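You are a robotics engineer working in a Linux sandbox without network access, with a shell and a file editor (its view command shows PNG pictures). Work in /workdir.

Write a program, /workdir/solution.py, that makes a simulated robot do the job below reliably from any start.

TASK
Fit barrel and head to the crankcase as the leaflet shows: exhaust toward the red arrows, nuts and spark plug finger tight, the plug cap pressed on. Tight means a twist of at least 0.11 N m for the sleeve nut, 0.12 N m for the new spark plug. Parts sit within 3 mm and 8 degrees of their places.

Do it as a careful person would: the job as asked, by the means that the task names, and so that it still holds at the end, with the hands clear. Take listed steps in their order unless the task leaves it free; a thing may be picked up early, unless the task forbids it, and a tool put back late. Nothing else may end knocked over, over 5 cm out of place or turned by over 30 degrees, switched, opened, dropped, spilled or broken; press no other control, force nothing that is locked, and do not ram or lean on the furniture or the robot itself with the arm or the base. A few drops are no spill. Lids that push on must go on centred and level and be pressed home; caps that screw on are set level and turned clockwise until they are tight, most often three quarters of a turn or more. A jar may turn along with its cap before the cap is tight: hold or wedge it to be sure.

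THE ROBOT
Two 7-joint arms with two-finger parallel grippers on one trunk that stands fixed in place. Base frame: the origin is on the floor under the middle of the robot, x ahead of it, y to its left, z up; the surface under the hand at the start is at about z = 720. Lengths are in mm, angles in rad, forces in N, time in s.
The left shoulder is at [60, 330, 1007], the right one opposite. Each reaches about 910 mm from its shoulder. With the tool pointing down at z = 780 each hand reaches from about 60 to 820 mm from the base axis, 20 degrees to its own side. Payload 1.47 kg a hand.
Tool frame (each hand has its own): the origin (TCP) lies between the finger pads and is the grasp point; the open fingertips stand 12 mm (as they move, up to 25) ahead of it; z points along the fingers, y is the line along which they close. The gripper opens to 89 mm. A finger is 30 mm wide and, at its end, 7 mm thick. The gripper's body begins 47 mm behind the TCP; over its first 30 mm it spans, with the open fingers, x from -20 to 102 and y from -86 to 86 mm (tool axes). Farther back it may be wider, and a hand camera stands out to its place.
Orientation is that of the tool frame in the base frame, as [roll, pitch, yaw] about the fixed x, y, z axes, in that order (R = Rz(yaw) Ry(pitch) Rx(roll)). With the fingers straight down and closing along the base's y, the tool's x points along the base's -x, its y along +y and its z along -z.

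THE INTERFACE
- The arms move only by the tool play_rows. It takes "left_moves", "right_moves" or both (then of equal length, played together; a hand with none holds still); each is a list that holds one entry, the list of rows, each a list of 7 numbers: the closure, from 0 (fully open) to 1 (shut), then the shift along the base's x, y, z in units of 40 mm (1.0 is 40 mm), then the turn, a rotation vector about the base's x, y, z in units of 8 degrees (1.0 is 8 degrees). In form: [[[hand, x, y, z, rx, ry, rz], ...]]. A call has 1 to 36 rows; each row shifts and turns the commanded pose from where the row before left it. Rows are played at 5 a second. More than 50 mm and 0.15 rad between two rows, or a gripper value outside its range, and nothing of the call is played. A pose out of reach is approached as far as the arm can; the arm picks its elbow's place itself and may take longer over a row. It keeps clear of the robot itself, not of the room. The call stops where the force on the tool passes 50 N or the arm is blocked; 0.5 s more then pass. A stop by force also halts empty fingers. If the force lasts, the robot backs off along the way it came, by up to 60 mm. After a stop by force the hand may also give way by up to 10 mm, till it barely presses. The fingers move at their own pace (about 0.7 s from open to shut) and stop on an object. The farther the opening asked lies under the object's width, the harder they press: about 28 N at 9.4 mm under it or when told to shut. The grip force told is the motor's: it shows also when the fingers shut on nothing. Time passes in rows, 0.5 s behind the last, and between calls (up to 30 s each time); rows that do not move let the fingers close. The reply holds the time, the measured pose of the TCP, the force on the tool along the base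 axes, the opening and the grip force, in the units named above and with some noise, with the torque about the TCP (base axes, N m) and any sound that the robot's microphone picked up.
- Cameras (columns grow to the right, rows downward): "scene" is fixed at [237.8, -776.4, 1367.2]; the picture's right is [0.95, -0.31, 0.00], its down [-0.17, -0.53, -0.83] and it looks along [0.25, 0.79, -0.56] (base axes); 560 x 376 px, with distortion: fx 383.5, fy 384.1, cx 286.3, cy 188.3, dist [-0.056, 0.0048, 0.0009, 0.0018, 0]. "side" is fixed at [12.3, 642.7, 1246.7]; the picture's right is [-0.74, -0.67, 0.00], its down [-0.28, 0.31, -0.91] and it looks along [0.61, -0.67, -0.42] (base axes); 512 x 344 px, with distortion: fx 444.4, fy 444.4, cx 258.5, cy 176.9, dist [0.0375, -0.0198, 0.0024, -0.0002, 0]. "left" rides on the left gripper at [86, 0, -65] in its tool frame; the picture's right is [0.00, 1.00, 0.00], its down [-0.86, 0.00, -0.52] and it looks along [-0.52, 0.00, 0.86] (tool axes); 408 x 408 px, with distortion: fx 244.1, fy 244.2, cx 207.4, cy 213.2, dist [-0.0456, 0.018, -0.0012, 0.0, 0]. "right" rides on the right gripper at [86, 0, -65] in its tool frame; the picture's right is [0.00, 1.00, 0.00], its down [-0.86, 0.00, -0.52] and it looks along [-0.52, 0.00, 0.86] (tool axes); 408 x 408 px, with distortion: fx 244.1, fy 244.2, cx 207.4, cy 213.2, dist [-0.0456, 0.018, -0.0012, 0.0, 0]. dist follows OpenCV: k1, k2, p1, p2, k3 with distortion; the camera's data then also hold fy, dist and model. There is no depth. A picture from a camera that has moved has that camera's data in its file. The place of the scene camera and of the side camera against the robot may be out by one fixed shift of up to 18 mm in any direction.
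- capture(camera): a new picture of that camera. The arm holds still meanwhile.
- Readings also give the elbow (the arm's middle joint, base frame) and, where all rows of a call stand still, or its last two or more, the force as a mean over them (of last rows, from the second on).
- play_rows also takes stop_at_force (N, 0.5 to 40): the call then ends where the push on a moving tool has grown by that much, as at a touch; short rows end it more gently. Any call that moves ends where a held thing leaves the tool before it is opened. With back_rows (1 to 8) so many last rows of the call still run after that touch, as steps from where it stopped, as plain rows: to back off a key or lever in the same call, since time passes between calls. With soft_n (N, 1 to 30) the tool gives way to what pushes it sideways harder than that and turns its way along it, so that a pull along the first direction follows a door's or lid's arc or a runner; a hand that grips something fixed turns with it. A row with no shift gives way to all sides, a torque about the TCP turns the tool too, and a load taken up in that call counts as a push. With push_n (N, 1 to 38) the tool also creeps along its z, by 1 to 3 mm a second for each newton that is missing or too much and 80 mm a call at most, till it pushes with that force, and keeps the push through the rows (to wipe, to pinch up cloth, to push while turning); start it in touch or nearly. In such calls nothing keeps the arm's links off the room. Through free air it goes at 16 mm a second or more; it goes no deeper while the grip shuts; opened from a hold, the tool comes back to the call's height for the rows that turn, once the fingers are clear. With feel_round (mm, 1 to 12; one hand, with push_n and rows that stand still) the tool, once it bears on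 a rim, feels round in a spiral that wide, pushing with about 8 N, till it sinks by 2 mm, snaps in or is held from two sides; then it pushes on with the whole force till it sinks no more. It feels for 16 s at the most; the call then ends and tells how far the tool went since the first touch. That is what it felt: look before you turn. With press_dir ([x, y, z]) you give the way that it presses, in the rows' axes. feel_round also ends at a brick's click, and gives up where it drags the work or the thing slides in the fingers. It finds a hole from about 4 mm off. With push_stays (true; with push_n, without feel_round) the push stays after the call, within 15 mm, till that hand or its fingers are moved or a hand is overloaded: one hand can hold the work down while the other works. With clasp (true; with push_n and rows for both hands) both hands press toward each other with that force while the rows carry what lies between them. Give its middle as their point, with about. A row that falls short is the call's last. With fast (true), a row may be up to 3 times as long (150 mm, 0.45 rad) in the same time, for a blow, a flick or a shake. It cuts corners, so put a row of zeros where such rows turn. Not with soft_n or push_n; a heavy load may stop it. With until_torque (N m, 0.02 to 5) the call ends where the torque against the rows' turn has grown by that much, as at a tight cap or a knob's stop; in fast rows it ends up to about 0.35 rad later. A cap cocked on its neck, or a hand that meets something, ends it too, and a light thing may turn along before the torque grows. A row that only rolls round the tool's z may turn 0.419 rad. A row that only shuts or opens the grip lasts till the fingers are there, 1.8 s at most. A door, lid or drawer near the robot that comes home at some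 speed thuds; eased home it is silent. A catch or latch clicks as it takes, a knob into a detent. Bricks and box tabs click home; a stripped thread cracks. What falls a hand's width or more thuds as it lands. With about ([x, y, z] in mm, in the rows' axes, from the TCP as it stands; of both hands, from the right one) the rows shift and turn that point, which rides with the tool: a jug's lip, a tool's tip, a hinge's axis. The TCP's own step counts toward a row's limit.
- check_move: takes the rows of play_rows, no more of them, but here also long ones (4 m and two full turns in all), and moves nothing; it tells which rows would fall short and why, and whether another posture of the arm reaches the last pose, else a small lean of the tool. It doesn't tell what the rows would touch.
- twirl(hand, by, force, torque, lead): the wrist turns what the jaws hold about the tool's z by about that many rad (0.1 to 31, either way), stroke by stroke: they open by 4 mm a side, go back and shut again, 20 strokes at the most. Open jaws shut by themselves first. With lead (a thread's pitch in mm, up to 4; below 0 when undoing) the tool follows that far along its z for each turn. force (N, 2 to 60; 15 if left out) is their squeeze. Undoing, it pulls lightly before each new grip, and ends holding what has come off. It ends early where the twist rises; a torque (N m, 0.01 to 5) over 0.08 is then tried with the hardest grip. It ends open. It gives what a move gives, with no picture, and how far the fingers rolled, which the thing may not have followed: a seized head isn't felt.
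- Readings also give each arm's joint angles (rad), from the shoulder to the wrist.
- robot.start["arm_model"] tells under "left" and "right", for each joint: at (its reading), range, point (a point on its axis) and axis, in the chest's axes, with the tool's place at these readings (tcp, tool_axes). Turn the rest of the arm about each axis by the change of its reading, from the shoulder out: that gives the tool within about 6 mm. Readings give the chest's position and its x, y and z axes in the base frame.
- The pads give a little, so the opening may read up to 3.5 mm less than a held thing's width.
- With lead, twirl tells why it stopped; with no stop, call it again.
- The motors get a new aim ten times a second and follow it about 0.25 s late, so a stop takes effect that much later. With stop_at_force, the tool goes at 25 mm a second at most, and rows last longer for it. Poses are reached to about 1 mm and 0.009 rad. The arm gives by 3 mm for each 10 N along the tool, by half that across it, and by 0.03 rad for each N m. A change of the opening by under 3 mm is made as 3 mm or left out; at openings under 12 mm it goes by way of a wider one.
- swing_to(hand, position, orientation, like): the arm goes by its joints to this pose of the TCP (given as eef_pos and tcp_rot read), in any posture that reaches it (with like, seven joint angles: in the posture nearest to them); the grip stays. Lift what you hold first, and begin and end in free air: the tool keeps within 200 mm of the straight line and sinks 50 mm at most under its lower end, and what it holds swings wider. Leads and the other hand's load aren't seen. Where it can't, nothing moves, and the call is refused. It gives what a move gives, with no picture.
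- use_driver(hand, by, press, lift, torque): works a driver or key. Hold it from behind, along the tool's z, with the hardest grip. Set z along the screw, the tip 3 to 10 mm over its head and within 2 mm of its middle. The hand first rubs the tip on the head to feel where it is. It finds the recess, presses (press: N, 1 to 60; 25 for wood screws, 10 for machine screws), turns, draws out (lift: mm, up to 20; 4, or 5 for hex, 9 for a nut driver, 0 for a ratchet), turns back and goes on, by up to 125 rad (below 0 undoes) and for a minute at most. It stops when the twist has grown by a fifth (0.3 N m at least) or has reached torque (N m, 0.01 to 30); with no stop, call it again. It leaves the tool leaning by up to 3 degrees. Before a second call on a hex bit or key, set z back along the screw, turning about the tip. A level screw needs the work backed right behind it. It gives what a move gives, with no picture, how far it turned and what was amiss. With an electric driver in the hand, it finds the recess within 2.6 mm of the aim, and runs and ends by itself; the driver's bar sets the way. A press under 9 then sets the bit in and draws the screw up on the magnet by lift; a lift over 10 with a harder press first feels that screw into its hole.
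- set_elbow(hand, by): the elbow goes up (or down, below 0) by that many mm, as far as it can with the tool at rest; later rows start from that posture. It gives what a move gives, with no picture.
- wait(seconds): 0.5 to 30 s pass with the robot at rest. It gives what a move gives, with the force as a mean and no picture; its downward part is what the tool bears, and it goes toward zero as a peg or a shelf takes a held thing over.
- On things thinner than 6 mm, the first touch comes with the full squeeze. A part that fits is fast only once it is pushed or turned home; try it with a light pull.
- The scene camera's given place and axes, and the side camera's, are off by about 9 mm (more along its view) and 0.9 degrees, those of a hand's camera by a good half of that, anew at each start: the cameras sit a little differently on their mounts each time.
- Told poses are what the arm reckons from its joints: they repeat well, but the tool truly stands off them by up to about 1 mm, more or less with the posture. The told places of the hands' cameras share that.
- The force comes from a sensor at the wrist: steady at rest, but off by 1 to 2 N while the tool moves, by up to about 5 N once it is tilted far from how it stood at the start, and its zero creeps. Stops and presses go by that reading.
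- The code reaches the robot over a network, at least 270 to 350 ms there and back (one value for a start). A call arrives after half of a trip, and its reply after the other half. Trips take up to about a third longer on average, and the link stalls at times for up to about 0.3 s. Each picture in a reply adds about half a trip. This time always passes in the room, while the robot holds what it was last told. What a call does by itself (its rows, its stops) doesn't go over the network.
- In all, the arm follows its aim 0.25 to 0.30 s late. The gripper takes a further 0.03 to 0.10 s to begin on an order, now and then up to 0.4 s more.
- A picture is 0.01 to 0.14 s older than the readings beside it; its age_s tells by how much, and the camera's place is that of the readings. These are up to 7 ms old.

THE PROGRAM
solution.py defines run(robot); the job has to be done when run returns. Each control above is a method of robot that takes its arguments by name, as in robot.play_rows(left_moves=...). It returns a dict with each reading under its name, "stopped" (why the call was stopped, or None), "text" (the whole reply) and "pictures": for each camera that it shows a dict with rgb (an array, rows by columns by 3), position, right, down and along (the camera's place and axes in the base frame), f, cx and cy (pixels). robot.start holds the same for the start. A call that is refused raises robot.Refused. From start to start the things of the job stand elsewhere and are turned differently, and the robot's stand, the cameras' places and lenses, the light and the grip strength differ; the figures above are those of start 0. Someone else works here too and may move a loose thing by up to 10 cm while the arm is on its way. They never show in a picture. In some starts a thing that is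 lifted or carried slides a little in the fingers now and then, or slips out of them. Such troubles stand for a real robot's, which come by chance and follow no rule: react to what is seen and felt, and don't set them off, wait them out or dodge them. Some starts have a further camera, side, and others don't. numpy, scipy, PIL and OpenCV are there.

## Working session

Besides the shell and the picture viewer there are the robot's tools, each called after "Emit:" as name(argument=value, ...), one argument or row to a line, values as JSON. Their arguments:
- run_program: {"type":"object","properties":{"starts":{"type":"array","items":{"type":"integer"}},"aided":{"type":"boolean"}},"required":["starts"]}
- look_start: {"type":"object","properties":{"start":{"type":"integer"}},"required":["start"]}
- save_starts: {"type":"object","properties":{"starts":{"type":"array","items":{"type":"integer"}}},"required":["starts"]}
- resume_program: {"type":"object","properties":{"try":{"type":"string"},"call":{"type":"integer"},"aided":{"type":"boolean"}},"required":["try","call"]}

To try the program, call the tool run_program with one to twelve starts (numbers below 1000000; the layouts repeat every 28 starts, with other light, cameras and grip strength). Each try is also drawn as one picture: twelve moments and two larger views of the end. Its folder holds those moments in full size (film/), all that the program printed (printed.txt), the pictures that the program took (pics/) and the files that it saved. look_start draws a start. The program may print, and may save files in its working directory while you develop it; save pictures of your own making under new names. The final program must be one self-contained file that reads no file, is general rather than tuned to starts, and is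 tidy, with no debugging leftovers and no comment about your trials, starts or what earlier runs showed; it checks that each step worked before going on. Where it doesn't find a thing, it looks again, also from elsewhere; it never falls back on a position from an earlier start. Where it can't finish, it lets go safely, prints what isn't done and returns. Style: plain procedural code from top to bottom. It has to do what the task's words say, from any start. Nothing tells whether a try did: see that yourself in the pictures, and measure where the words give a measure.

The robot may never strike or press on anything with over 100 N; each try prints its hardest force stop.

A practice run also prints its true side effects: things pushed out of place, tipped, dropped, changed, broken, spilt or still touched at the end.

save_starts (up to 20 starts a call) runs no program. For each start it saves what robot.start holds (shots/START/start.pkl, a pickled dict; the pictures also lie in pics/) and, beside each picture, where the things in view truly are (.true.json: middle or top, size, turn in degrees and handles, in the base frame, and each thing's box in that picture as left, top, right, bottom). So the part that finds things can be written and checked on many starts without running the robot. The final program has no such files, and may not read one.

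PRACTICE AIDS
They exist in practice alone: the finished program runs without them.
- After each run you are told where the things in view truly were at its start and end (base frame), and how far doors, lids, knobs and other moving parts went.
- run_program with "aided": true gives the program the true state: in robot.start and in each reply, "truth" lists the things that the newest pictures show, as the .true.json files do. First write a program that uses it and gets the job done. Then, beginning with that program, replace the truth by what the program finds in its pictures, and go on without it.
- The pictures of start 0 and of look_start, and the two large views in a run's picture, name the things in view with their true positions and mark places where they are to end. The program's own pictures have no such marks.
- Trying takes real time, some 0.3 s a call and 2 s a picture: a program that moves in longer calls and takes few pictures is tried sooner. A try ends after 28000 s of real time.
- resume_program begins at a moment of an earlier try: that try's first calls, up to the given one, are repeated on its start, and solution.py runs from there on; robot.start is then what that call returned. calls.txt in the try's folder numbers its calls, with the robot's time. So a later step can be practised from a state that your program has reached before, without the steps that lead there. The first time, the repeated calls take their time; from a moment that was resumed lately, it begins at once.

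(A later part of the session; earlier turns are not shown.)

```bash
cd /workdir; cat src/a_base.py
```

```text
import cv2
import numpy as np
from scipy.ndimage import map_coordinates
from scipy.sparse.csgraph import dijkstra
from scipy.spatial.transform import Rotation

HANDS = ('left', 'right')
UP = np.array([0., 0., 1.])
OPEN = 88.8
CAMERA = np.array([86., 0., -65.])
STILL = (np.zeros(3), np.zeros(3))

# Heights in the base frame (mm).
BENCH, BOARD, PLATE, DECK, STUD_TOP = 720., 732., 740., 827.6, 938.
BARREL_TOP, HEAD_FOOT = 901., 902.8
STUDS = np.array([(27., 27., 0.), (27., -27., 0.), (-27., 27., 0.), (-27., -27., 0.)])

# Where the board's rails and pegs, fixed relative to the crankcase, hold a thin part's top.
HOLDERS = {'base gasket': [(70, 185, 745.5)], 'head gasket': [(70, 300, 745.5)],
           'washer': [(70, y, 743.6) for y in (-160, -210, -260, -310)]}

# What is known of the robot and the room; filled in as the job goes on.
W = {}


class Trouble(Exception):
    """A step did not work out; it may be tried again."""


# ---------------------------------------------------------------- geometry

def turn(axis, degrees):
    return Rotation.from_rotvec(np.multiply.outer(np.radians(degrees), axis)).as_matrix()


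def rotvec(R):
    return Rotation.from_matrix(R).as_rotvec()


def unit(v):
    return v / (np.linalg.norm(v, axis=-1, keepdims=True) + 1e-12)


def heading(v):
    return np.degrees(np.arctan2(v[1], v[0]))


def align(a, b):
    """The shortest turn that takes direction a to b."""
    axis = np.cross(a, b)
    return Rotation.from_rotvec(unit(axis) * np.arctan2(np.linalg.norm(axis), a @ b)).as_matrix()


def tool(yaw, tilt=0.):
    """Fingers down, camera on the side that yaw points to; a tilt leans the fingers that way."""
    return turn(UP, yaw) @ turn([0, -1, 0], tilt) @ np.diag([1., -1., -1.])


def tip(width):
    """How far the fingertips stand ahead of the TCP at this opening."""
    return np.sqrt(55 ** 2 - (width / 2 - 8.935) ** 2) - 29.84


def at(x, y, z):
    """A place given relative to the crankcase (x away from the exhaust side), at height z."""
    centre, R = W['engine']
    return R @ [x, y, 0.] + [centre[0], centre[1], z]


# -------------------------------------------------------------- kinematics

def learn_arms(start):
    chest, axes = np.array(start['chest position']), np.array(start['chest axes']).T
    W['arm'] = {}
    for hand in HANDS:
        model = start['arm_model'][hand]
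        axis = unit(np.array(model['axis']) @ axes.T)
        cross = np.cross(np.eye(3), axis[:, None])
        low, high = np.array(model['range']).T
        W['arm'][hand] = dict(at=np.array(model['at']), low=low + 0.03, high=high - 0.03, axis=axis, cross=cross,
                              square=cross @ cross, point=np.array(model['point']) @ axes.T + chest,
                              tcp=axes @ model['tcp'] + chest, R=axes @ np.array(model['tool_axes']).T)


def shoulder(hand):
    return W['arm'][hand]['point'][0]


def forward(hand, q):
    """Tool places and axes, joint places and axes, for rows of joint angles."""
    arm = W['arm'][hand]
    change = (q - arm['at'])[:, :, None, None]
    turns = np.eye(3) + np.sin(change) * arm['cross'] + (1 - np.cos(change)) * arm['square']
    R, shift = np.tile(np.eye(3), (len(q), 1, 1)), np.zeros((len(q), 3))
    points, axes = np.empty((2, len(q), 7, 3))
    for i in range(7):
        points[:, i], axes[:, i] = R @ arm['point'][i] + shift, R @ arm['axis'][i]
        R = R @ turns[:, i]
        shift = points[:, i] - R @ arm['point'][i]
    return R @ arm['tcp'] + shift, R @ arm['R'], points, axes


def strain(hand, q):
    """How awkward postures are (elbow or wrist rolled, joints near their ends), and the slope of that."""
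    arm = W['arm'][hand]
    weight, off = np.array([0, 0, 1., 0, 0.5, 0, 0.02]), q - [0, 0, -0.3, 0, 0, 0, 0]
    over = np.maximum(q - arm['high'] + 0.45, 0) + np.minimum(q - arm['low'] - 0.3, 0)
    return (weight * off ** 2 + 6 * over ** 2).sum(1), weight * off + 6 * over


def inverse(hand, p, R, q=None, steps=12):
    """Joint angles for rows of poses, and how far they fall short: as rows would move from q, else the easiest."""
    arm = W['arm'][hand]
    free = q is None
    if free:
        out = p - shoulder(hand)
        q = np.tile([0, 0.2, -0.3, 1.7, 0, 1.0, 0], (len(p), 1))
        q[:, 0] = np.arctan2(out[:, 1], out[:, 0]) * arm['axis'][0, 2] + 0.3
        _, seed, _, axes = forward(hand, q)
        twist = seed.transpose(0, 2, 1) @ R
        q[:, 6] = np.arctan2(twist[:, 1, 0] - twist[:, 0, 1], twist[:, 0, 0] + twist[:, 1, 1])
        q[:, 6] *= np.sign(axes[0, 6] @ seed[0, :, 2])
        steps = 36
    q = np.array(np.broadcast_to(q, (len(p), 7)))
    for step in range(steps + 1):
        here, Rh, points, axes = forward(hand, q)
        error = np.c_[p - here, 300 * rotvec(R @ Rh.transpose(0, 2, 1))]
        if step == steps or (not free and np.abs(error).max() < 0.05):
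            break
        J = np.concatenate([np.cross(axes, here[:, None] - points), 300 * axes], 2)
        damped = J.transpose(0, 2, 1) @ J + np.eye(6) * (30 + 40 * np.linalg.norm(error, axis=1))[:, None, None]
        pull = -0.3 * strain(hand, q)[1] if free and 4 < step < steps - 8 else 0 * q
        change = pull + (J @ np.linalg.solve(damped, (error - np.einsum('nj,njk->nk', pull, J))[..., None]))[..., 0]
        q = q + change * np.minimum(1, 0.4 / (np.abs(change).max(1, keepdims=True) + 1e-9))
        if free and step < 12:
            q[:, 6] = (q[:, 6] + np.pi) % (2 * np.pi) - np.pi
        else:
            q = np.clip(q, arm['low'], arm['high'])
    return q, np.linalg.norm(error, axis=1)


def usable(hand, q, bend=0.6):
    """Whether postures leave room for small corrections: the elbow not straight, no joint at its end."""
    arm = W['arm'][hand]
    return (q[:, 3] > bend) & (q > arm['low'] + 0.06).all(1) & (q < arm['high'] - 0.06).all(1)


# -------------------------------------------------------------- clearances

def block(centre, half_x, half_y, top, bottom=0., corner=0., R=None):
    """An upright box with rounded corners, lined up with the crankcase unless R is given."""
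    R = W['engine'][1] if R is None else R
    return [centre[0], centre[1], R[0, 0], R[1, 0], half_x - corner, half_y - corner, corner, bottom, top]


def fixtures():
    """The board and what is fixed on and around it, by name."""
    found = {'bench': block(at(0, 0, 0), 2000, 2000, BENCH),
             'board': block(at(-30, 0, 0), 165, 390, BOARD),
             'plate': block(at(0, 0, 0), 75, 90, PLATE),
             'case': block(at(0, 0, 0), 54, 42, DECK, corner=12),
             'shaft': block(at(0, -6, 0), 12, 74, 792, 760),
             'shelf': block(at(450, 25, 0), 257, 385, 850, 805),
             'on shelf': block(at(500, 25, 0), 255, 385, 1050, 805),
             'left clutter': block(at(100, 800, 0), 300, 290, 930),
             'right clutter': block(at(0, -900, 0), 300, 290, 830),
             'far clutter': block(at(400, -600, 0), 260, 260, 790, corner=70),
             'stand': block([-100, 0], 250, 700, 750, R=np.eye(3)),
             'post': block([-100, 0], 40, 40, 1600, R=np.eye(3)),
             'holder': block(at(-57, -180, 0), 12, 12, 749, corner=12)}
    for k, (x, y) in enumerate([(1, 0), (-1, 0), (0, 1), (0, -1)]):
        found['jig %d' % k] = block(at(81 * x, 96 * y, 0), 5 + 16 * abs(y), 5 + 16 * abs(x), 739)
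        found['peg %d' % k] = block(at(*HOLDERS['washer'][k]), 6, 6, 743, corner=6)
    edge, R = W['leaflet'] or (at(158, 110, 0), W['engine'][1])
    for top, below in ((875, 850), (905, 875), (945, 905), (1000, 945), (1070, 1000), (1160, 1070)):
        found['leaflet %d' % top] = block(edge + R @ [98 + (below - 850) / 3, 85, 0], 100, 220, top, 850, R=R)
    for hand in HANDS:
        found[hand + ' arm base'] = block(shoulder(hand), 70, 70, 1080, corner=70)
    for name in ('base gasket', 'head gasket'):
        found['rails of ' + name] = block(at(*HOLDERS[name][0]), 35, 30, 744)
    return found


def part_block(part):
    p, R, kind = part['p'], part['R'], KINDS[part['kind']]
    if 'radius' not in kind:
        (x0, y0, _), (x1, y1, z1) = kind['box']
        return block(p + R @ [(x0 + x1) / 2, 0, 0], (x1 - x0) / 2, (y1 - y0) / 2, p[2] + z1, corner=8, R=R)
    half, radius, rise, run = kind['box'][1][2], kind['radius'], abs(R[2, 2]), np.hypot(*R[:2, 2])
    return block(p, half * run + radius * rise, radius, p[2] + half * rise + radius * run, corner=2,
                 R=turn(UP, heading(R[:, 2])))


def obstacles(without=None, unseen=True):
    """The fixtures, the engine as far as it is built, the loose parts but for one, and room not yet looked into."""
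    loose = [part_block(part) for part in W['loose'] if part is not without]
    return np.array([*W['fixtures'].values(), *sum(W['built'].values(), []), *loose, *W['unseen'] * unseen])


def other_arm(hand, q=None):
    """Blocks round the other arm, as it stands or in posture q."""
    p, _, points, _ = (v[0] for v in forward(other(hand), (joints(other(hand)) if q is None else q)[None]))
    balls = [(p + 95 * UP, 125)] + [(points[3] + share * (points[end] - points[3]), 75)
                                    for end in (1, 4) for share in (0, 0.35, 0.7, 1)]
    return np.array([block(middle, r, r, middle[2] + r, middle[2] - r, r, np.eye(3)) for middle, r in balls])


def gaps(balls, radii, blocks, far=40.):
    """For sets of balls (sets, balls, 3), the gap that each ball leaves to the nearest block, if that is not far."""
    low, high = balls.min((0, 1)) - radii.max() - far, balls.max((0, 1)) + radii.max() + far
    least = np.full(balls.shape[:2], far + radii.max(), np.float32)
    x, y, z = np.moveaxis(balls.astype(np.float32), 2, 0)
    for cx, cy, cos, sin, hx, hy, corner, bottom, top in blocks.astype(np.float32):
        size = np.array([abs(cos) * hx + abs(sin) * hy, abs(sin) * hx + abs(cos) * hy]) + corner
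        if top < low[2] or np.any([cx, cy] + size < low[:2]) or np.any([cx, cy] - size > high[:2]):
            continue
        a = np.abs((x - cx) * cos + (y - cy) * sin) - hx
        b = np.abs((y - cy) * cos - (x - cx) * sin) - hy
        side = np.hypot(np.maximum(a, 0), np.maximum(b, 0)) + np.minimum(np.maximum(a, b), 0) - corner
        over = np.maximum(z - top, bottom - z)
        least = np.minimum(least, np.hypot(np.maximum(side, 0), np.maximum(over, 0))
                           + np.minimum(np.maximum(side, over), 0))
    return least - radii


def hand_balls(width):
    """Balls (x, y, z, radius; tool frame) that cover the gripper; all but the fingers' include a margin."""
    half, end, swing = width / 2, tip(width), 0.85 * (1 - width / OPEN)
    balls = [(x, half + y, end - z, 0) for x in (-15, -7.5, 0, 7.5, 15)
             for y, z in ((0, 0), (7, 0), (7, 7), (12, 14), (12, 24), (12, 36), (0, 12))]
    root = np.array([half + 9, end - 46])
    bend = [28 + 52 * np.cos(swing) - 23 * np.sin(swing), -92 + 52 * np.sin(swing) + 23 * np.cos(swing)]
    balls += [(0, *(root + t * (bend - root)), r) for t, r in ((0, 15), (0.5, 13), (1, 13))]
    balls += [(0, 34, -70, 28), (0, 26, -100, 35), (0, 16, -135, 41), (0, 48, -54, 11), (-46, 12, -90, 16),
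              (-46, 12, -114, 16), (14, 22, -55, 13), (-14, 22, -55, 13)]
    balls += [(x, -y, z, r) for x, y, z, r in balls]
    balls += [(0, 0, -70, 28), (94, 0, -83, 29), (62, 0, -108, 14), (0, 0, -175, 48), (0, 0, -215, 48),
              (0, 0, -255, 50)]
    return np.array(balls, float)


def load_balls(hand):
    """Balls (tool frame) over the faces of what the hand holds."""
    held = W['held']
    if not held or held['hand'] != hand:
        return np.zeros((0, 4))
    grid = np.meshgrid(*[np.linspace(a, b, int((b - a) / 24) + 2) for a, b in zip(*KINDS[held['kind']]['box'])])
    points = np.stack(grid, -1).reshape(-1, 3) @ held['R'].T + held['p']
    return np.c_[points, np.zeros(len(points))]


def hand_gap(p, R, balls, blocks):
    return gaps(p[:, None] + balls[:, :3] @ R.transpose(0, 2, 1), balls[:, 3], blocks).min(1)


def arm_gap(hand, q, blocks):
    points = forward(hand, q)[2]
    share = np.linspace(0, 1, 5)[:, None]
    balls = points[:, None, 4] * (1 - share) + points[:, None, 3] * share
    return gaps(balls, np.array([68., 60, 60, 62, 70]), blocks).min(1)


# ------------------------------------------------------------------ moving

def other(hand):
    return HANDS[hand == HANDS[0]]


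def pose(hand):
    now = W['now']
    return np.array(now[hand + '_eef_pos'], float), Rotation.from_euler('xyz', now[hand + '_tcp_rot']).as_matrix()


def joints(hand):
    return np.array(W['now'][hand + '_joint angles'], float)


def opening(hand):
    return W['now'][hand + '_gripper_width']


def felt(hand):
    """The force on the tool; a mean, where the last call gave one."""
    return np.array(W['now'].get(hand + '_mean force', W['now'][hand + '_contact_force']), float)


def call(name, **arguments):
    try:
        W['now'] = getattr(W['robot'], name)(**arguments)
    except W['robot'].Refused as refusal:
        raise Trouble('%s was refused: %s' % (name, refusal))
    W['heard'] += str(W['now'].get('heard', ''))
    return W['now']['stopped']


def play(hand, steps, **options):
    """Plays steps of (shift in mm, rotation vector in rad); returns why they were stopped, if so."""
    closure = float(np.clip(1 - W['asked'][hand] / OPEN, 0, 1))
    rows = [[closure, *map(float, np.divide(d, 40)), *map(float, np.degrees(v) / 8)] for d, v in steps]
    for first in range(0, len(rows), 36):
        if call('play_rows', **{hand + '_moves': [rows[first:first + 36]]}, **options):
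            break
    return W['now']['stopped']


def jaws(hand, width):
    W['asked'][hand] = width
    play(hand, [STILL] * 2)


def move(hand, p, R=None, step=30., **options):
    """A straight move; returns why it was stopped, if so."""
    here, Rh = pose(hand)
    d, v = p - here, np.zeros(3) if R is None else rotvec(R @ Rh.T)
    n = int(max(1, np.ceil(np.linalg.norm(d) / step), np.ceil(np.linalg.norm(v) / 0.12)))
    return play(hand, [(d / n, v / n)] * n, **options)


def shift(hand, d, **options):
    return move(hand, pose(hand)[0] + d, **options)


def must_move(hand, p, R=None, **options):
    stopped = move(hand, p, R, **options)
    if stopped or np.linalg.norm(pose(hand)[0] - p) > 8:
        raise Trouble('the %s hand did not get where it was sent (%s)' % (hand, stopped))


def settle(hand, point, place, R, within=0.4):
    """Brings a point of the tool frame to a place as exactly as the joints' steps allow."""
    zero = felt(hand)
    for attempt in range(14):
        if np.linalg.norm(felt(hand) - zero) > 12:
            raise Trouble('the %s hand is held up' % hand)
        p, Rh = pose(hand)
        error = place - p - Rh @ point
        angle = rotvec(R @ Rh.T)
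        if np.hypot(*error[:2]) < within * (1 + attempt / 14) and abs(error[2]) < 0.7 and np.abs(angle).max() < 0.006:
            return
        if attempt == 0:
            must_move(hand, place - R @ point, R, step=15)
        else:
            dither = W['dice'].normal(0, 0.001, 3)
            must_move(hand, p + 0.7 * error, Rotation.from_rotvec(0.6 * angle + dither).as_matrix() @ Rh)


def swing(hand, q, p=None, R=None, splits=2):
    """A joint move to posture q; a wide one is made in parts, so that it keeps to the way that was checked."""
    way, axes = forward(hand, np.linspace(joints(hand), q, 9))[:2]
    goal, Rg = (way[-1], axes[-1]) if p is None else (p, R)
    wide = (np.linalg.norm(way - np.linspace(way[0], way[-1], 9), axis=1).max() > 140
            or way[:, 2].min() < min(way[0, 2], way[-1, 2]) - 30)
    if not (wide and splits):
        try:
            stopped = call('swing_to', hand=hand, position=goal.tolist(), like=q.tolist(),
                           orientation=Rotation.from_matrix(Rg).as_euler('xyz').tolist())
        except Trouble:
            if not splits:
                raise
        else:
            if stopped or np.linalg.norm(pose(hand)[0] - goal) > (25 if p is None else 8):
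                raise Trouble('the %s arm did not get where it was sent (%s)' % (hand, stopped))
            return
    swing(hand, (joints(hand) + q) / 2, splits=splits - 1)
    swing(hand, q, p, R, splits - 1)


def posture_gaps(hand, q, balls, blocks):
    return np.minimum(hand_gap(*forward(hand, q)[:2], balls, blocks), arm_gap(hand, q, blocks))


def free_way(hand, a, b, balls, blocks):
    """Whether a joint move keeps its distance from all blocks; near its two ends a smaller one will do."""
    length = np.abs(b - a).max()
    way = np.linspace(0, 1, int(length / 0.03) + 4)
    gap = posture_gaps(hand, a + np.outer(way, b - a), balls, blocks)
    return np.all(gap >= np.minimum(18, np.minimum(gap[0] + 40 * length * way, gap[-1] + 40 * length * (1 - way)) - 2))


def headroom(hand, q, balls, blocks):
    """How far straight up from posture q the hand has the most room for a swing, and the posture there."""
    lifts = np.arange(0., 81, 8)
    p, R = forward(hand, np.tile(q, (len(lifts), 1)))[:2]
    above, short = inverse(hand, p + np.outer(lifts, UP), R, q)
    gap = posture_gaps(hand, above, balls, blocks)
    open_way = np.cumprod((lifts == 0) | (short < 0.5) & usable(hand, above) & (gap > min(gap[0] - 1, 3)))
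    best = np.argmax(np.where(open_way, np.minimum(gap, 22) - lifts / 50, -np.inf))
    return lifts[best], above[best]


def nearby(hand, seeds, away, twist=0.):
    """Postures near these, with the tool shifted by away and turned a little by lot."""
    places, axes = forward(hand, seeds)[:2]
    places += away
    places[:, 2] = np.minimum(places[:, 2], 1170)
    return inverse(hand, places, Rotation.from_rotvec(W['dice'].normal(0, twist, away.shape)).as_matrix() @ axes, seeds, 15)[0]


def way_out(hand, q, balls, blocks):
    """Postures that lead from q in short steps toward more room and height."""
    steps = [q]
    for _ in range(10):
        near = nearby(hand, np.tile(steps[-1], (100, 1)), W['dice'].normal(0, 25, (100, 3)), 0.08)
        worth = np.minimum(posture_gaps(hand, near, balls, blocks), 25) + forward(hand, near)[0][:, 2] / 12
        best = [k for k in np.argsort(-worth) if usable(hand, near[k:k + 1])][:12]
        steps += [next((near[k] for k in best if free_way(hand, steps[-1], near[k], balls, blocks)), steps[-1])]
    return steps[1:]


def find_way(hand, start, goal, balls, blocks, tight):
    """The stops of the shortest free way between two postures, over postures drawn by lot; None if there is none."""
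    dice = W['dice']
    ways_out = [way_out(hand, q, balls, blocks) if tight else [q] for q in (start, goal)]
    seeds = np.linspace(ways_out[0][-1], ways_out[1][-1], 5)[dice.choice(5, 150, p=[0.3, 0.1, 0.2, 0.1, 0.3])]
    away = dice.random((150, 1)) * UP - dice.random((150, 1)) * forward(hand, seeds)[1][:, :, 2]
    away = unit(away + dice.normal(0, 0.35, (150, 3))) * dice.uniform(4, 17, (150, 1)) ** 2
    stops = np.vstack([W['home'][hand], nearby(hand, seeds, away)])
    stops = stops[usable(hand, stops) & (posture_gaps(hand, stops, balls, blocks) > 8)]
    stops = np.vstack([start, goal, stops, *ways_out * tight])
    low = np.maximum(1060 - forward(hand, stops)[0][:, 2], 0) / 150
    lengths, checked = np.abs(stops[:, None] - stops).max(2) * (1 + low[:, None] + low) + 0.7, set()
    while len(checked) < 400 + 800 * tight:
        before, way = dijkstra(lengths, indices=1, return_predecessors=True)[1], [0]
        if before[0] < 0:
            break
        while way[-1] != 1:
            way.append(before[way[-1]])
        for a, b in sorted(set(zip(way, way[1:])) - checked, key=min):
            checked |= {(a, b)}
            if not free_way(hand, stops[a], stops[b], balls, blocks):
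                lengths[a, b] = lengths[b, a] = np.inf
                break
        else:
            return stops[way[1:-1]]
    return None


def travel(hand, q, p=None, R=None):
    """Takes the arm to posture q (that of pose p, R); it leaves and enters tight places straight up and down."""
    blocks = np.vstack([obstacles(), other_arm(hand)])
    balls = np.vstack([hand_balls(max(opening(hand), 12)), load_balls(hand)])
    if free_way(hand, joints(hand), q, balls, blocks):
        return swing(hand, q, p, R)
    lift, _ = headroom(hand, joints(hand), balls, blocks)
    drop, above = (0, q) if p is None else headroom(hand, q, balls, blocks)
    if lift:
        must_move(hand, pose(hand)[0] + lift * UP, step=15)
    for attempt in range(4):
        stops = find_way(hand, joints(hand), above, balls, blocks, attempt > 0)
        if stops is not None:
            for stop in stops:
                swing(hand, stop)
            swing(hand, above, None if p is None else p + drop * UP, R)
            return must_move(hand, p, R, step=15) if drop else None
    raise Trouble('no free way for the %s arm' % hand)


def park(hand):
    if np.abs(joints(hand) - W['home'][hand]).max() > 0.25:
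        travel(hand, W['home'][hand])
```

```bash
cd /workdir; cat src/b_vision.py
```

```text
# ---------------------------------------------------------------- pictures

def as_view(picture, hand=None):
    """A picture with its camera's place and axes; a hand's camera is placed by its measured mount."""
    u, _, v = np.linalg.svd(np.array([picture['right'], picture['down'], picture['along']], float).T)
    view = dict(rgb=picture['rgb'].astype(np.float32), place=np.array(picture['position'], float), axes=u @ v,
                K=np.array([[picture['f'], 0, picture['cx']], [0, picture.get('fy', picture['f']), picture['cy']],
                            [0, 0, 1]]), dist=np.array(picture.get('dist', [0] * 5), float), hand=hand)
    view['hidden'] = np.zeros(view['rgb'].shape[:2], np.uint8)
    if hand:
        view['tool'], view['width'] = pose(hand), opening(hand)
        if hand in W['mount']:
            mount(view, *W['mount'][hand])
        hide_fingers(view)
    return view


def mount(view, place, axes):
    p, R = view['tool']
    view['place'], view['axes'] = p + R @ place, R @ axes


def hide_fingers(view):
    p, R = view['tool']
    half, end = view['width'] / 2, tip(view['width'])
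    view['hidden'][:] = 0
    for side in (1, -1):
        for corners in (((0, 1), (7, 1), (0, 18), (7, 18)), ((0, 15), (12, 15), (0, 50), (12, 50)),
                        ((0, 42), (17, 42), (0, 70), (50, 70))):
            points = np.array([(x, side * (half + y), end - z) for x in (-15.5, 15.5) for y, z in corners])
            hull = cv2.convexHull(np.round(project(view, points @ R.T + p)).astype(np.int32))
            cv2.fillConvexPoly(view['hidden'], hull, 1)
    view['hidden'] = cv2.dilate(view['hidden'], np.ones((5, 5), np.uint8))


def look(camera):
    return as_view(W['robot'].capture(camera=camera)['pictures'][camera], camera if camera in HANDS else None)


def project(view, points):
    local = (points - view['place']) @ view['axes']
    x, y = np.moveaxis(local[..., :2] / np.maximum(local[..., 2:], 5), -1, 0)
    k1, k2, p1, p2, k3 = view['dist']
    r2 = np.minimum(x * x + y * y, 3)
    scale, K = 1 + r2 * (k1 + r2 * (k2 + r2 * k3)), view['K']
    return np.stack([K[0, 0] * (x * scale + 2 * p1 * x * y + p2 * (r2 + 2 * x * x)) + K[0, 2],
                     K[1, 1] * (y * scale + p1 * (r2 + 2 * y * y) + 2 * p2 * x * y) + K[1, 2]], -1)


def on_level(view, pixels, z):
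    """Where the rays through these pixels meet the height z."""
    flat = cv2.undistortPoints(np.reshape(pixels, (-1, 1, 2)).astype(float), view['K'], view['dist'])[:, 0]
    rays = np.c_[flat, np.ones(len(flat))] @ view['axes'].T
    return view['place'] + rays * ((z - view['place'][2]) / np.minimum(rays[:, 2], -1e-3))[:, None]


def in_sight(view, pixels):
    rows, columns = view['hidden'].shape
    u, v = np.moveaxis(np.round(pixels).astype(int), -1, 0)
    return ((u > 2) & (v > 2) & (u < columns - 3) & (v < rows - 3)
            & (view['hidden'][v.clip(0, rows - 1), u.clip(0, columns - 1)] == 0))


def sample(image, pixels):
    return map_coordinates(image, [pixels[..., 1], pixels[..., 0]], order=1, mode='nearest')


def channel(view, kind):
    """An image in which things of one kind are bright; the board's wood, lit or shaded, is about nil."""
    if kind not in view:
        raw = np.moveaxis(view['rgb'], 2, 0)
        r, g, b = raw / W['wood'].get(view['hand'], WOOD)[:, None, None]
        glint = np.clip(2 * (raw[1] - 220), 0, 50) * np.clip((raw[1] - raw[2] - 30) / 20, 0, 1)
        view[kind] = {'light': lambda: 12 * np.sqrt(raw.mean(0)), 'white': lambda: 12 * np.sqrt(raw.min(0)),
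                      'dark': lambda: -channel(view, 'light'), 'grey': lambda: (r + g + b) / 3,
                      'brass': lambda: (r + g) / 2 - b + glint, 'red': lambda: r - g, 'steel': lambda: b - r,
                      'green': lambda: 1.3 * g - r - 0.3 * b, 'orange': lambda: r - (g + b) / 2}[kind]()
    return view[kind]


def seen(view, kind, points):
    return sample(channel(view, kind), project(view, points))


def tint(view, kind, points):
    """A colour channel's share of the brightness at these points."""
    return seen(view, kind, points).mean() / (seen(view, 'grey', points).mean() + 3)


WOOD = np.array([1.22, 1.03, 0.75], np.float32)


# ------------------------------------------------------------------ shapes
# A flat shape is rows of (point, outward direction) along level edges; a solid one is a list of convex pieces.

def line(a, b, out, count):
    share = (np.arange(count)[:, None] + 0.5) / count
    return np.c_[np.array(a) * (1 - share) + np.array(b) * share, np.tile(out, (count, 1))]


def ring(radius, z=0., count=24, middle=(0, 0, 0)):
    """A disc's edge, or with a negative radius a hole's."""
    out = turn(UP, (np.arange(count) + 0.5) * 360 / count)[:, :, 0]
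    return np.c_[out * abs(radius) + middle + z * UP, out * np.sign(radius)]


def rectangle(half_x, half_y, corner, z=0., count=10):
    edges = []
    for k, (a, b) in enumerate([(half_x, half_y), (half_y, half_x)] * 2):
        side = line([a, corner - b + 1, z], [a, b - corner - 1, z], [1, 0, 0], count)
        if corner:
            side = np.vstack([side, ring(corner, z, 12, (a - corner, b - corner, 0))[:3]])
        edges.append((side.reshape(-1, 3) @ turn(UP, 90 * k).T).reshape(-1, 6))
    return np.vstack(edges)


def stud_holes(z=0.):
    return np.vstack([ring(-4.3, z, 12, stud) for stud in STUDS])


def fin(start, end, y, z):
    count = max(2, int((end - start) / 5))
    ends = [[x, y, z, out, 0, 0] for x, out in ((start, -1), (end, 1)) if abs(x) != 22] * 2
    return np.vstack([line([start + 1, y + 1.2 * s, z], [end - 1, y + 1.2 * s, z], [0, s, 0], count)
                      for s in (1, -1)] + [ends])


def prism(profile, sides=20):
    """The convex body with these (radius, height) along its z."""
    out = turn(UP, np.arange(sides) * 360 / sides)[:, :, 0]
    return np.vstack([out * radius + z * UP for radius, z in profile])


def edge_points(view, shape, p, R):
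    """Points of a shape's outline in its own frame, and the outward direction of each in the picture."""
    if not isinstance(shape, list):
        points, out = shape[:, :3] @ R.T + p, shape[:, 3:6] @ R.T
        pixels = project(view, points)
        along = shape[:, 6:] if shape.shape[1] > 6 else np.cross(shape[:, 3:6], UP)
        normal = unit(project(view, points + 0.2 * along @ R.T) - pixels)[:, ::-1] * [1, -1]
        return shape[:, :3], normal * np.sign(((project(view, points + 0.2 * out) - pixels) * normal).sum(1))[:, None]
    corners = [project(view, piece @ R.T + p).astype(np.float32) for piece in shape]
    hulls = [cv2.convexHull(c, returnPoints=False)[:, 0] for c in corners]
    points, normals = [], []
    for k, (piece, pixels, hull) in enumerate(zip(shape, corners, hulls)):
        loop = np.r_[hull, hull[0]]
        sides = np.diff(pixels[loop], axis=0)
        way = np.r_[0, np.cumsum(np.linalg.norm(sides, axis=1))]
        marks = np.arange(0.5, way[-1], max(2., way[-1] / 90))
        side = np.searchsorted(way, marks) - 1
        share = ((marks - way[side]) / (way[side + 1] - way[side]))[:, None]
        spots = pixels[loop[side]] + share * sides[side]
        keep = [all(cv2.pointPolygonTest(corners[j][hulls[j]], tuple(map(float, spot)), True) < -1
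                    for j in range(len(shape)) if j != k) for spot in spots]
        points.append((piece[loop[side]] * (1 - share) + piece[loop[side + 1]] * share)[keep])
        normals.append((unit(sides[side])[:, ::-1] * [1, -1])[keep])
    return np.vstack(points), np.vstack(normals)


def find_edges(view, kind, pixels, normals, span):
    """The steepest fall of a channel along each normal, and its strength."""
    steps = np.arange(-span - 1, span + 1.01, 0.25)
    track = pixels[:, None] + steps[:, None] * normals[:, None]
    across = (normals[:, ::-1] * [1, -1])[:, None]
    values = sum(sample(channel(view, kind), track + k * across) for k in (-0.8, 0, 0.8)) / 3
    fall = (values[:, :-6] - values[:, 6:]) * in_sight(view, track[:, 3:-3])
    best = fall[:, 1:-1].argmax(1) + 1
    strength = fall[np.arange(len(best)), best]
    weight = np.maximum(fall - 0.5 * strength[:, None], 0) * (np.abs(np.arange(fall.shape[1]) - best[:, None]) <= 6)
    found = pixels + normals * ((weight * steps[3:-3]).sum(1) / (weight.sum(1) + 1e-9))[:, None]
    clean = (best > 1) & (best < fall.shape[1] - 2) & in_sight(view, found - normals) & in_sight(view, found + normals)
    return found, strength * clean


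def match(view, shape, kind, p, R, span):
    """Pairs points of the shape with edges in the picture; also tells how many were in sight."""
    points, normals = edge_points(view, shape, p, R)
    pixels = project(view, points @ R.T + p)
    shown = in_sight(view, pixels)
    if shown.sum() < 4:
        return points[:0], normals[:0], pixels[:0], 0
    found, strength = find_edges(view, kind, pixels[shown], normals[shown], span)
    good = strength > max(0.25 * np.percentile(strength, 70), 1.5)
    return points[shown][good], normals[shown][good], found[good], shown.sum()


LEVEL = (20, 20, 0, 0, 0, 20)
FREE = (20, 20, 20, 20, 20, 20)


def fit(views, shape, kind, p, R, doubt=LEVEL, spans=(8, 5, 3, 2), basis=np.eye(3)):
    """Fits a shape's pose to pictures. doubt: how far (mm, degrees, in the basis) the guess may be out.

    Returns the place, the axes and the share of the outline in sight that lies on edges."""
    free = np.flatnonzero(doubt)
    doubt, x = np.array(doubt, float)[free], np.zeros(len(free))

    def moved(x):
        full = np.zeros(6)
        full[free] = x
        return p + basis @ full[:3], Rotation.from_rotvec(basis @ np.radians(full[3:])).as_matrix() @ R

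    def misses(x):
        place, axes = moved(x)
        return np.concatenate([((project(view, points @ axes.T + place) - found) * normals).sum(1)
                               for view, (points, normals, found, _) in zip(views, pairs)])

    for span in spans:
        pairs = [match(view, shape, kind, *moved(x), span) for view in views]
        if sum(len(pair[0]) for pair in pairs) < 8:
            return (*moved(x), 0.)
        for _ in range(4):
            miss = misses(x)
            J = np.array([misses(x + 0.02 * step) - miss for step in np.eye(len(x))]).T / 0.02
            weight = 1 / (1 + (miss / max(span / 5, 0.4)) ** 2)
            x = x - np.linalg.solve(J.T * weight @ J + np.diag(1 / doubt ** 2), J.T * weight @ miss + x / doubt ** 2)
    return (*moved(x), (np.abs(misses(x)) < 0.7).sum() / max(sum(pair[3] for pair in pairs), 12))


PLATE_EDGE = rectangle(75, 90, 0, count=25)
PLATE_BODY = [np.array([(x, y, z) for x in (-75., 75.) for y in (-90, 90) for z in (-8, 0)])]
BARREL = np.vstack([rectangle(44.9, 44.9, 16), ring(-23.4, count=40), stud_holes()])
BOSS = np.vstack([ring(13.7, 37.2, 40), ring(-7.15, 37.2, 30)])
HEAD = np.vstack([BOSS] + [fin(*sorted((s * 22, s * 43.7)), y, 27.6) for s in (1, -1) for y in (0, 7.96, -7.96)]
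                 + [fin(a, b, s * y, z) for s in (1, -1) for a, b, y, z in (
                     (-19.8, 19.8, 15.9, 27.6), (34, 43.7, 15.9, 27.6), (-43.7, -34, 15.9, 27.6),
                     (-14.2, 14.2, 23.8, 27.6), (-15.2, 15.2, 32.8, 24.4), (-38, 38, 40.85, 24.4))])
WASHER = np.vstack([ring(8.4), ring(-4.4, count=16)])
NUT = [prism([(8.05, -17), (8.05, 17)], 6)]
PLUG = [prism([(5.2, -33.5), (5.3, -21.8)]), prism([(9.2, -21.8), (9.2, -14.8)]),
        prism([(12.1, -14.8), (12.1, -4.8)], 6), prism([(5.7, -4.8), (5.4, 24), (3.5, 26.3)]),
        prism([(2.4, 26), (2.4, 33.5)])]
CAP = [prism([(9.6, -22.9), (10, -21.5), (10, 19), (6.5, 22.9)])]
INSULATOR = np.vstack([line([a, s * radius, 0], [b, s * radius, 0], [0, s, 0], count) for s in (1, -1)
                       for a, b, radius, count in ((-3, 24, 5.6, 12), (-14, -6, 11, 3))]
                      + [line([26, -4, 0], [26, 4, 0], [1, 0, 0], 3)])
LEAFLET_EDGE = line([0, -110, 0], [0, 110, 0], [-1, 0, 0], 60)


def gasket(half, corner, bore):
    return np.vstack([rectangle(half, half, corner), ring(-bore, count=40), stud_holes()])


def rod(radius, half):
    return (-radius, -radius, -half), (radius, radius, half)


# Each kind of part: its outline, the channel that shows it, its box, its width in the fingers and the opening asked of
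# them (shut). The height of its origin when it rests on a top (rest), first meets what it slides onto (entry), is
# let go there (low) and is home. The force (N) that shows a miss at the entry, and the step and force to slide it down.
KINDS = {
    'base gasket': dict(shape=gasket(40, 12, 27.3), colour='green', box=((-40, -40, -1.5), (40, 40, 0)), width=80,
                        shut=74, rest=1.5, entry=939.5, low=901, home=829.1, touch=2, step=10, push=3),
    'barrel': dict(shape=BARREL, colour='light', box=((-70, -45, -83), (45, 45, 0)), width=27,
                   shut=0, rest=83, entry=1010, low=BARREL_TOP, home=BARREL_TOP, touch=4, step=8, push=8),
    'head gasket': dict(shape=gasket(38, 11, 23.8), colour='orange', box=((-38, -38, -1.5), (38, 38, 0)), width=76,
                        shut=70, rest=1.5, entry=939.5, low=914.5, home=HEAD_FOOT, touch=2, step=10, push=3),
    'head': dict(shape=HEAD, colour='light', box=((-45, -45, 0), (45, 45, 37.2)), width=85,
                 shut=70, rest=0, entry=STUD_TOP, low=HEAD_FOOT, home=HEAD_FOOT, touch=3.5, step=8, push=7),
    'washer': dict(shape=WASHER, colour='steel', box=((-8.4, -8.4, -1.6), (8.4, 8.4, 0)), width=16.8,
                   shut=0, rest=1.6, entry=939.6, low=937.2, home=918.1, touch=2, step=1, push=2),
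    'nut': dict(shape=NUT, colour='brass', box=rod(8, 17), width=16, radius=8, hold=10,
                shut=2, rest=7, entry=955, low=947.5, home=935.4, touch=2.5, step=1.5, push=3),
    'plug': dict(shape=PLUG, colour='steel', box=rod(12, 33.5), width=11.2, radius=12, hold=17,
                 shut=0, rest=10.5, entry=973.5, low=967.5, home=961.8, touch=2.5, step=1, push=3),
    'cap': dict(shape=CAP, colour='red', box=rod(10, 25.5), width=20, radius=10, hold=9,
                shut=8, rest=10, entry=1018.2, low=991, home=988, touch=2.5, step=2, push=7)}


def finger_edges(width):
    """The straight edges that the two fingers show to the hand's camera, in the tool frame."""
    half, end, edges = width / 2, tip(width), []
    for side in ([1, 1, 1], [1, -1, 1]):
        for a, b, out, count in (((10, 0.11, -2.14), (-8, 0.11, -2.14), (0, -1, 0), 12),
                                 ((-14.93, 0.13, -8), (-14.93, 0.13, -27), (0, -1, 0), 12),
                                 ((15.61, 6.8, -7), (15.61, 6.8, -16), (0, 1, 0), 10),
                                 ((14.76, 3, -2.44), (14.76, 6, -2.44), (0, 0, 1), 8),
                                 ((7.62, 13.75, -20), (7.62, 13.75, -35), (0, 1, 0), 10)):
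            a, b = (np.add(point, [0, half, end]) * side for point in (a, b))
            edges.append(np.c_[line(a, b, np.multiply(out, side), count), np.tile(unit(b - a), (count, 1))])
    return np.vstack(edges)


def mount_from_fingers(view):
    """The camera's place and axes in the tool frame, from where it sees the fingers, and how well they fit."""
    p, R = view['tool']
    own = dict(view, place=R.T @ (view['place'] - p), axes=R.T @ view['axes'], hidden=0 * view['hidden'])
    shape, ray = finger_edges(view['width']), unit(15 * UP - own['place'])
    guesses = [fit([own], shape, 'dark', far * ray + high * np.cross(ray, [0, 1, 0]) + [0, side, 0], np.eye(3),
                   (8, 8, 8, 0, 0, 0), (9, 6, 3)) for far in (-14, -5, 5, 14) for high in (-5, 0, 5) for side in (-4, 4)]
    best = max(guesses, key=lambda guess: guess[2])[0]
    shifted, turned, score = fit([own], shape, 'dark', best, np.eye(3), (8, 8, 8, 1.5, 1.5, 1.5), (4, 2, 2))
    return turned.T @ (own['place'] - shifted), turned.T @ own['axes'], score
```

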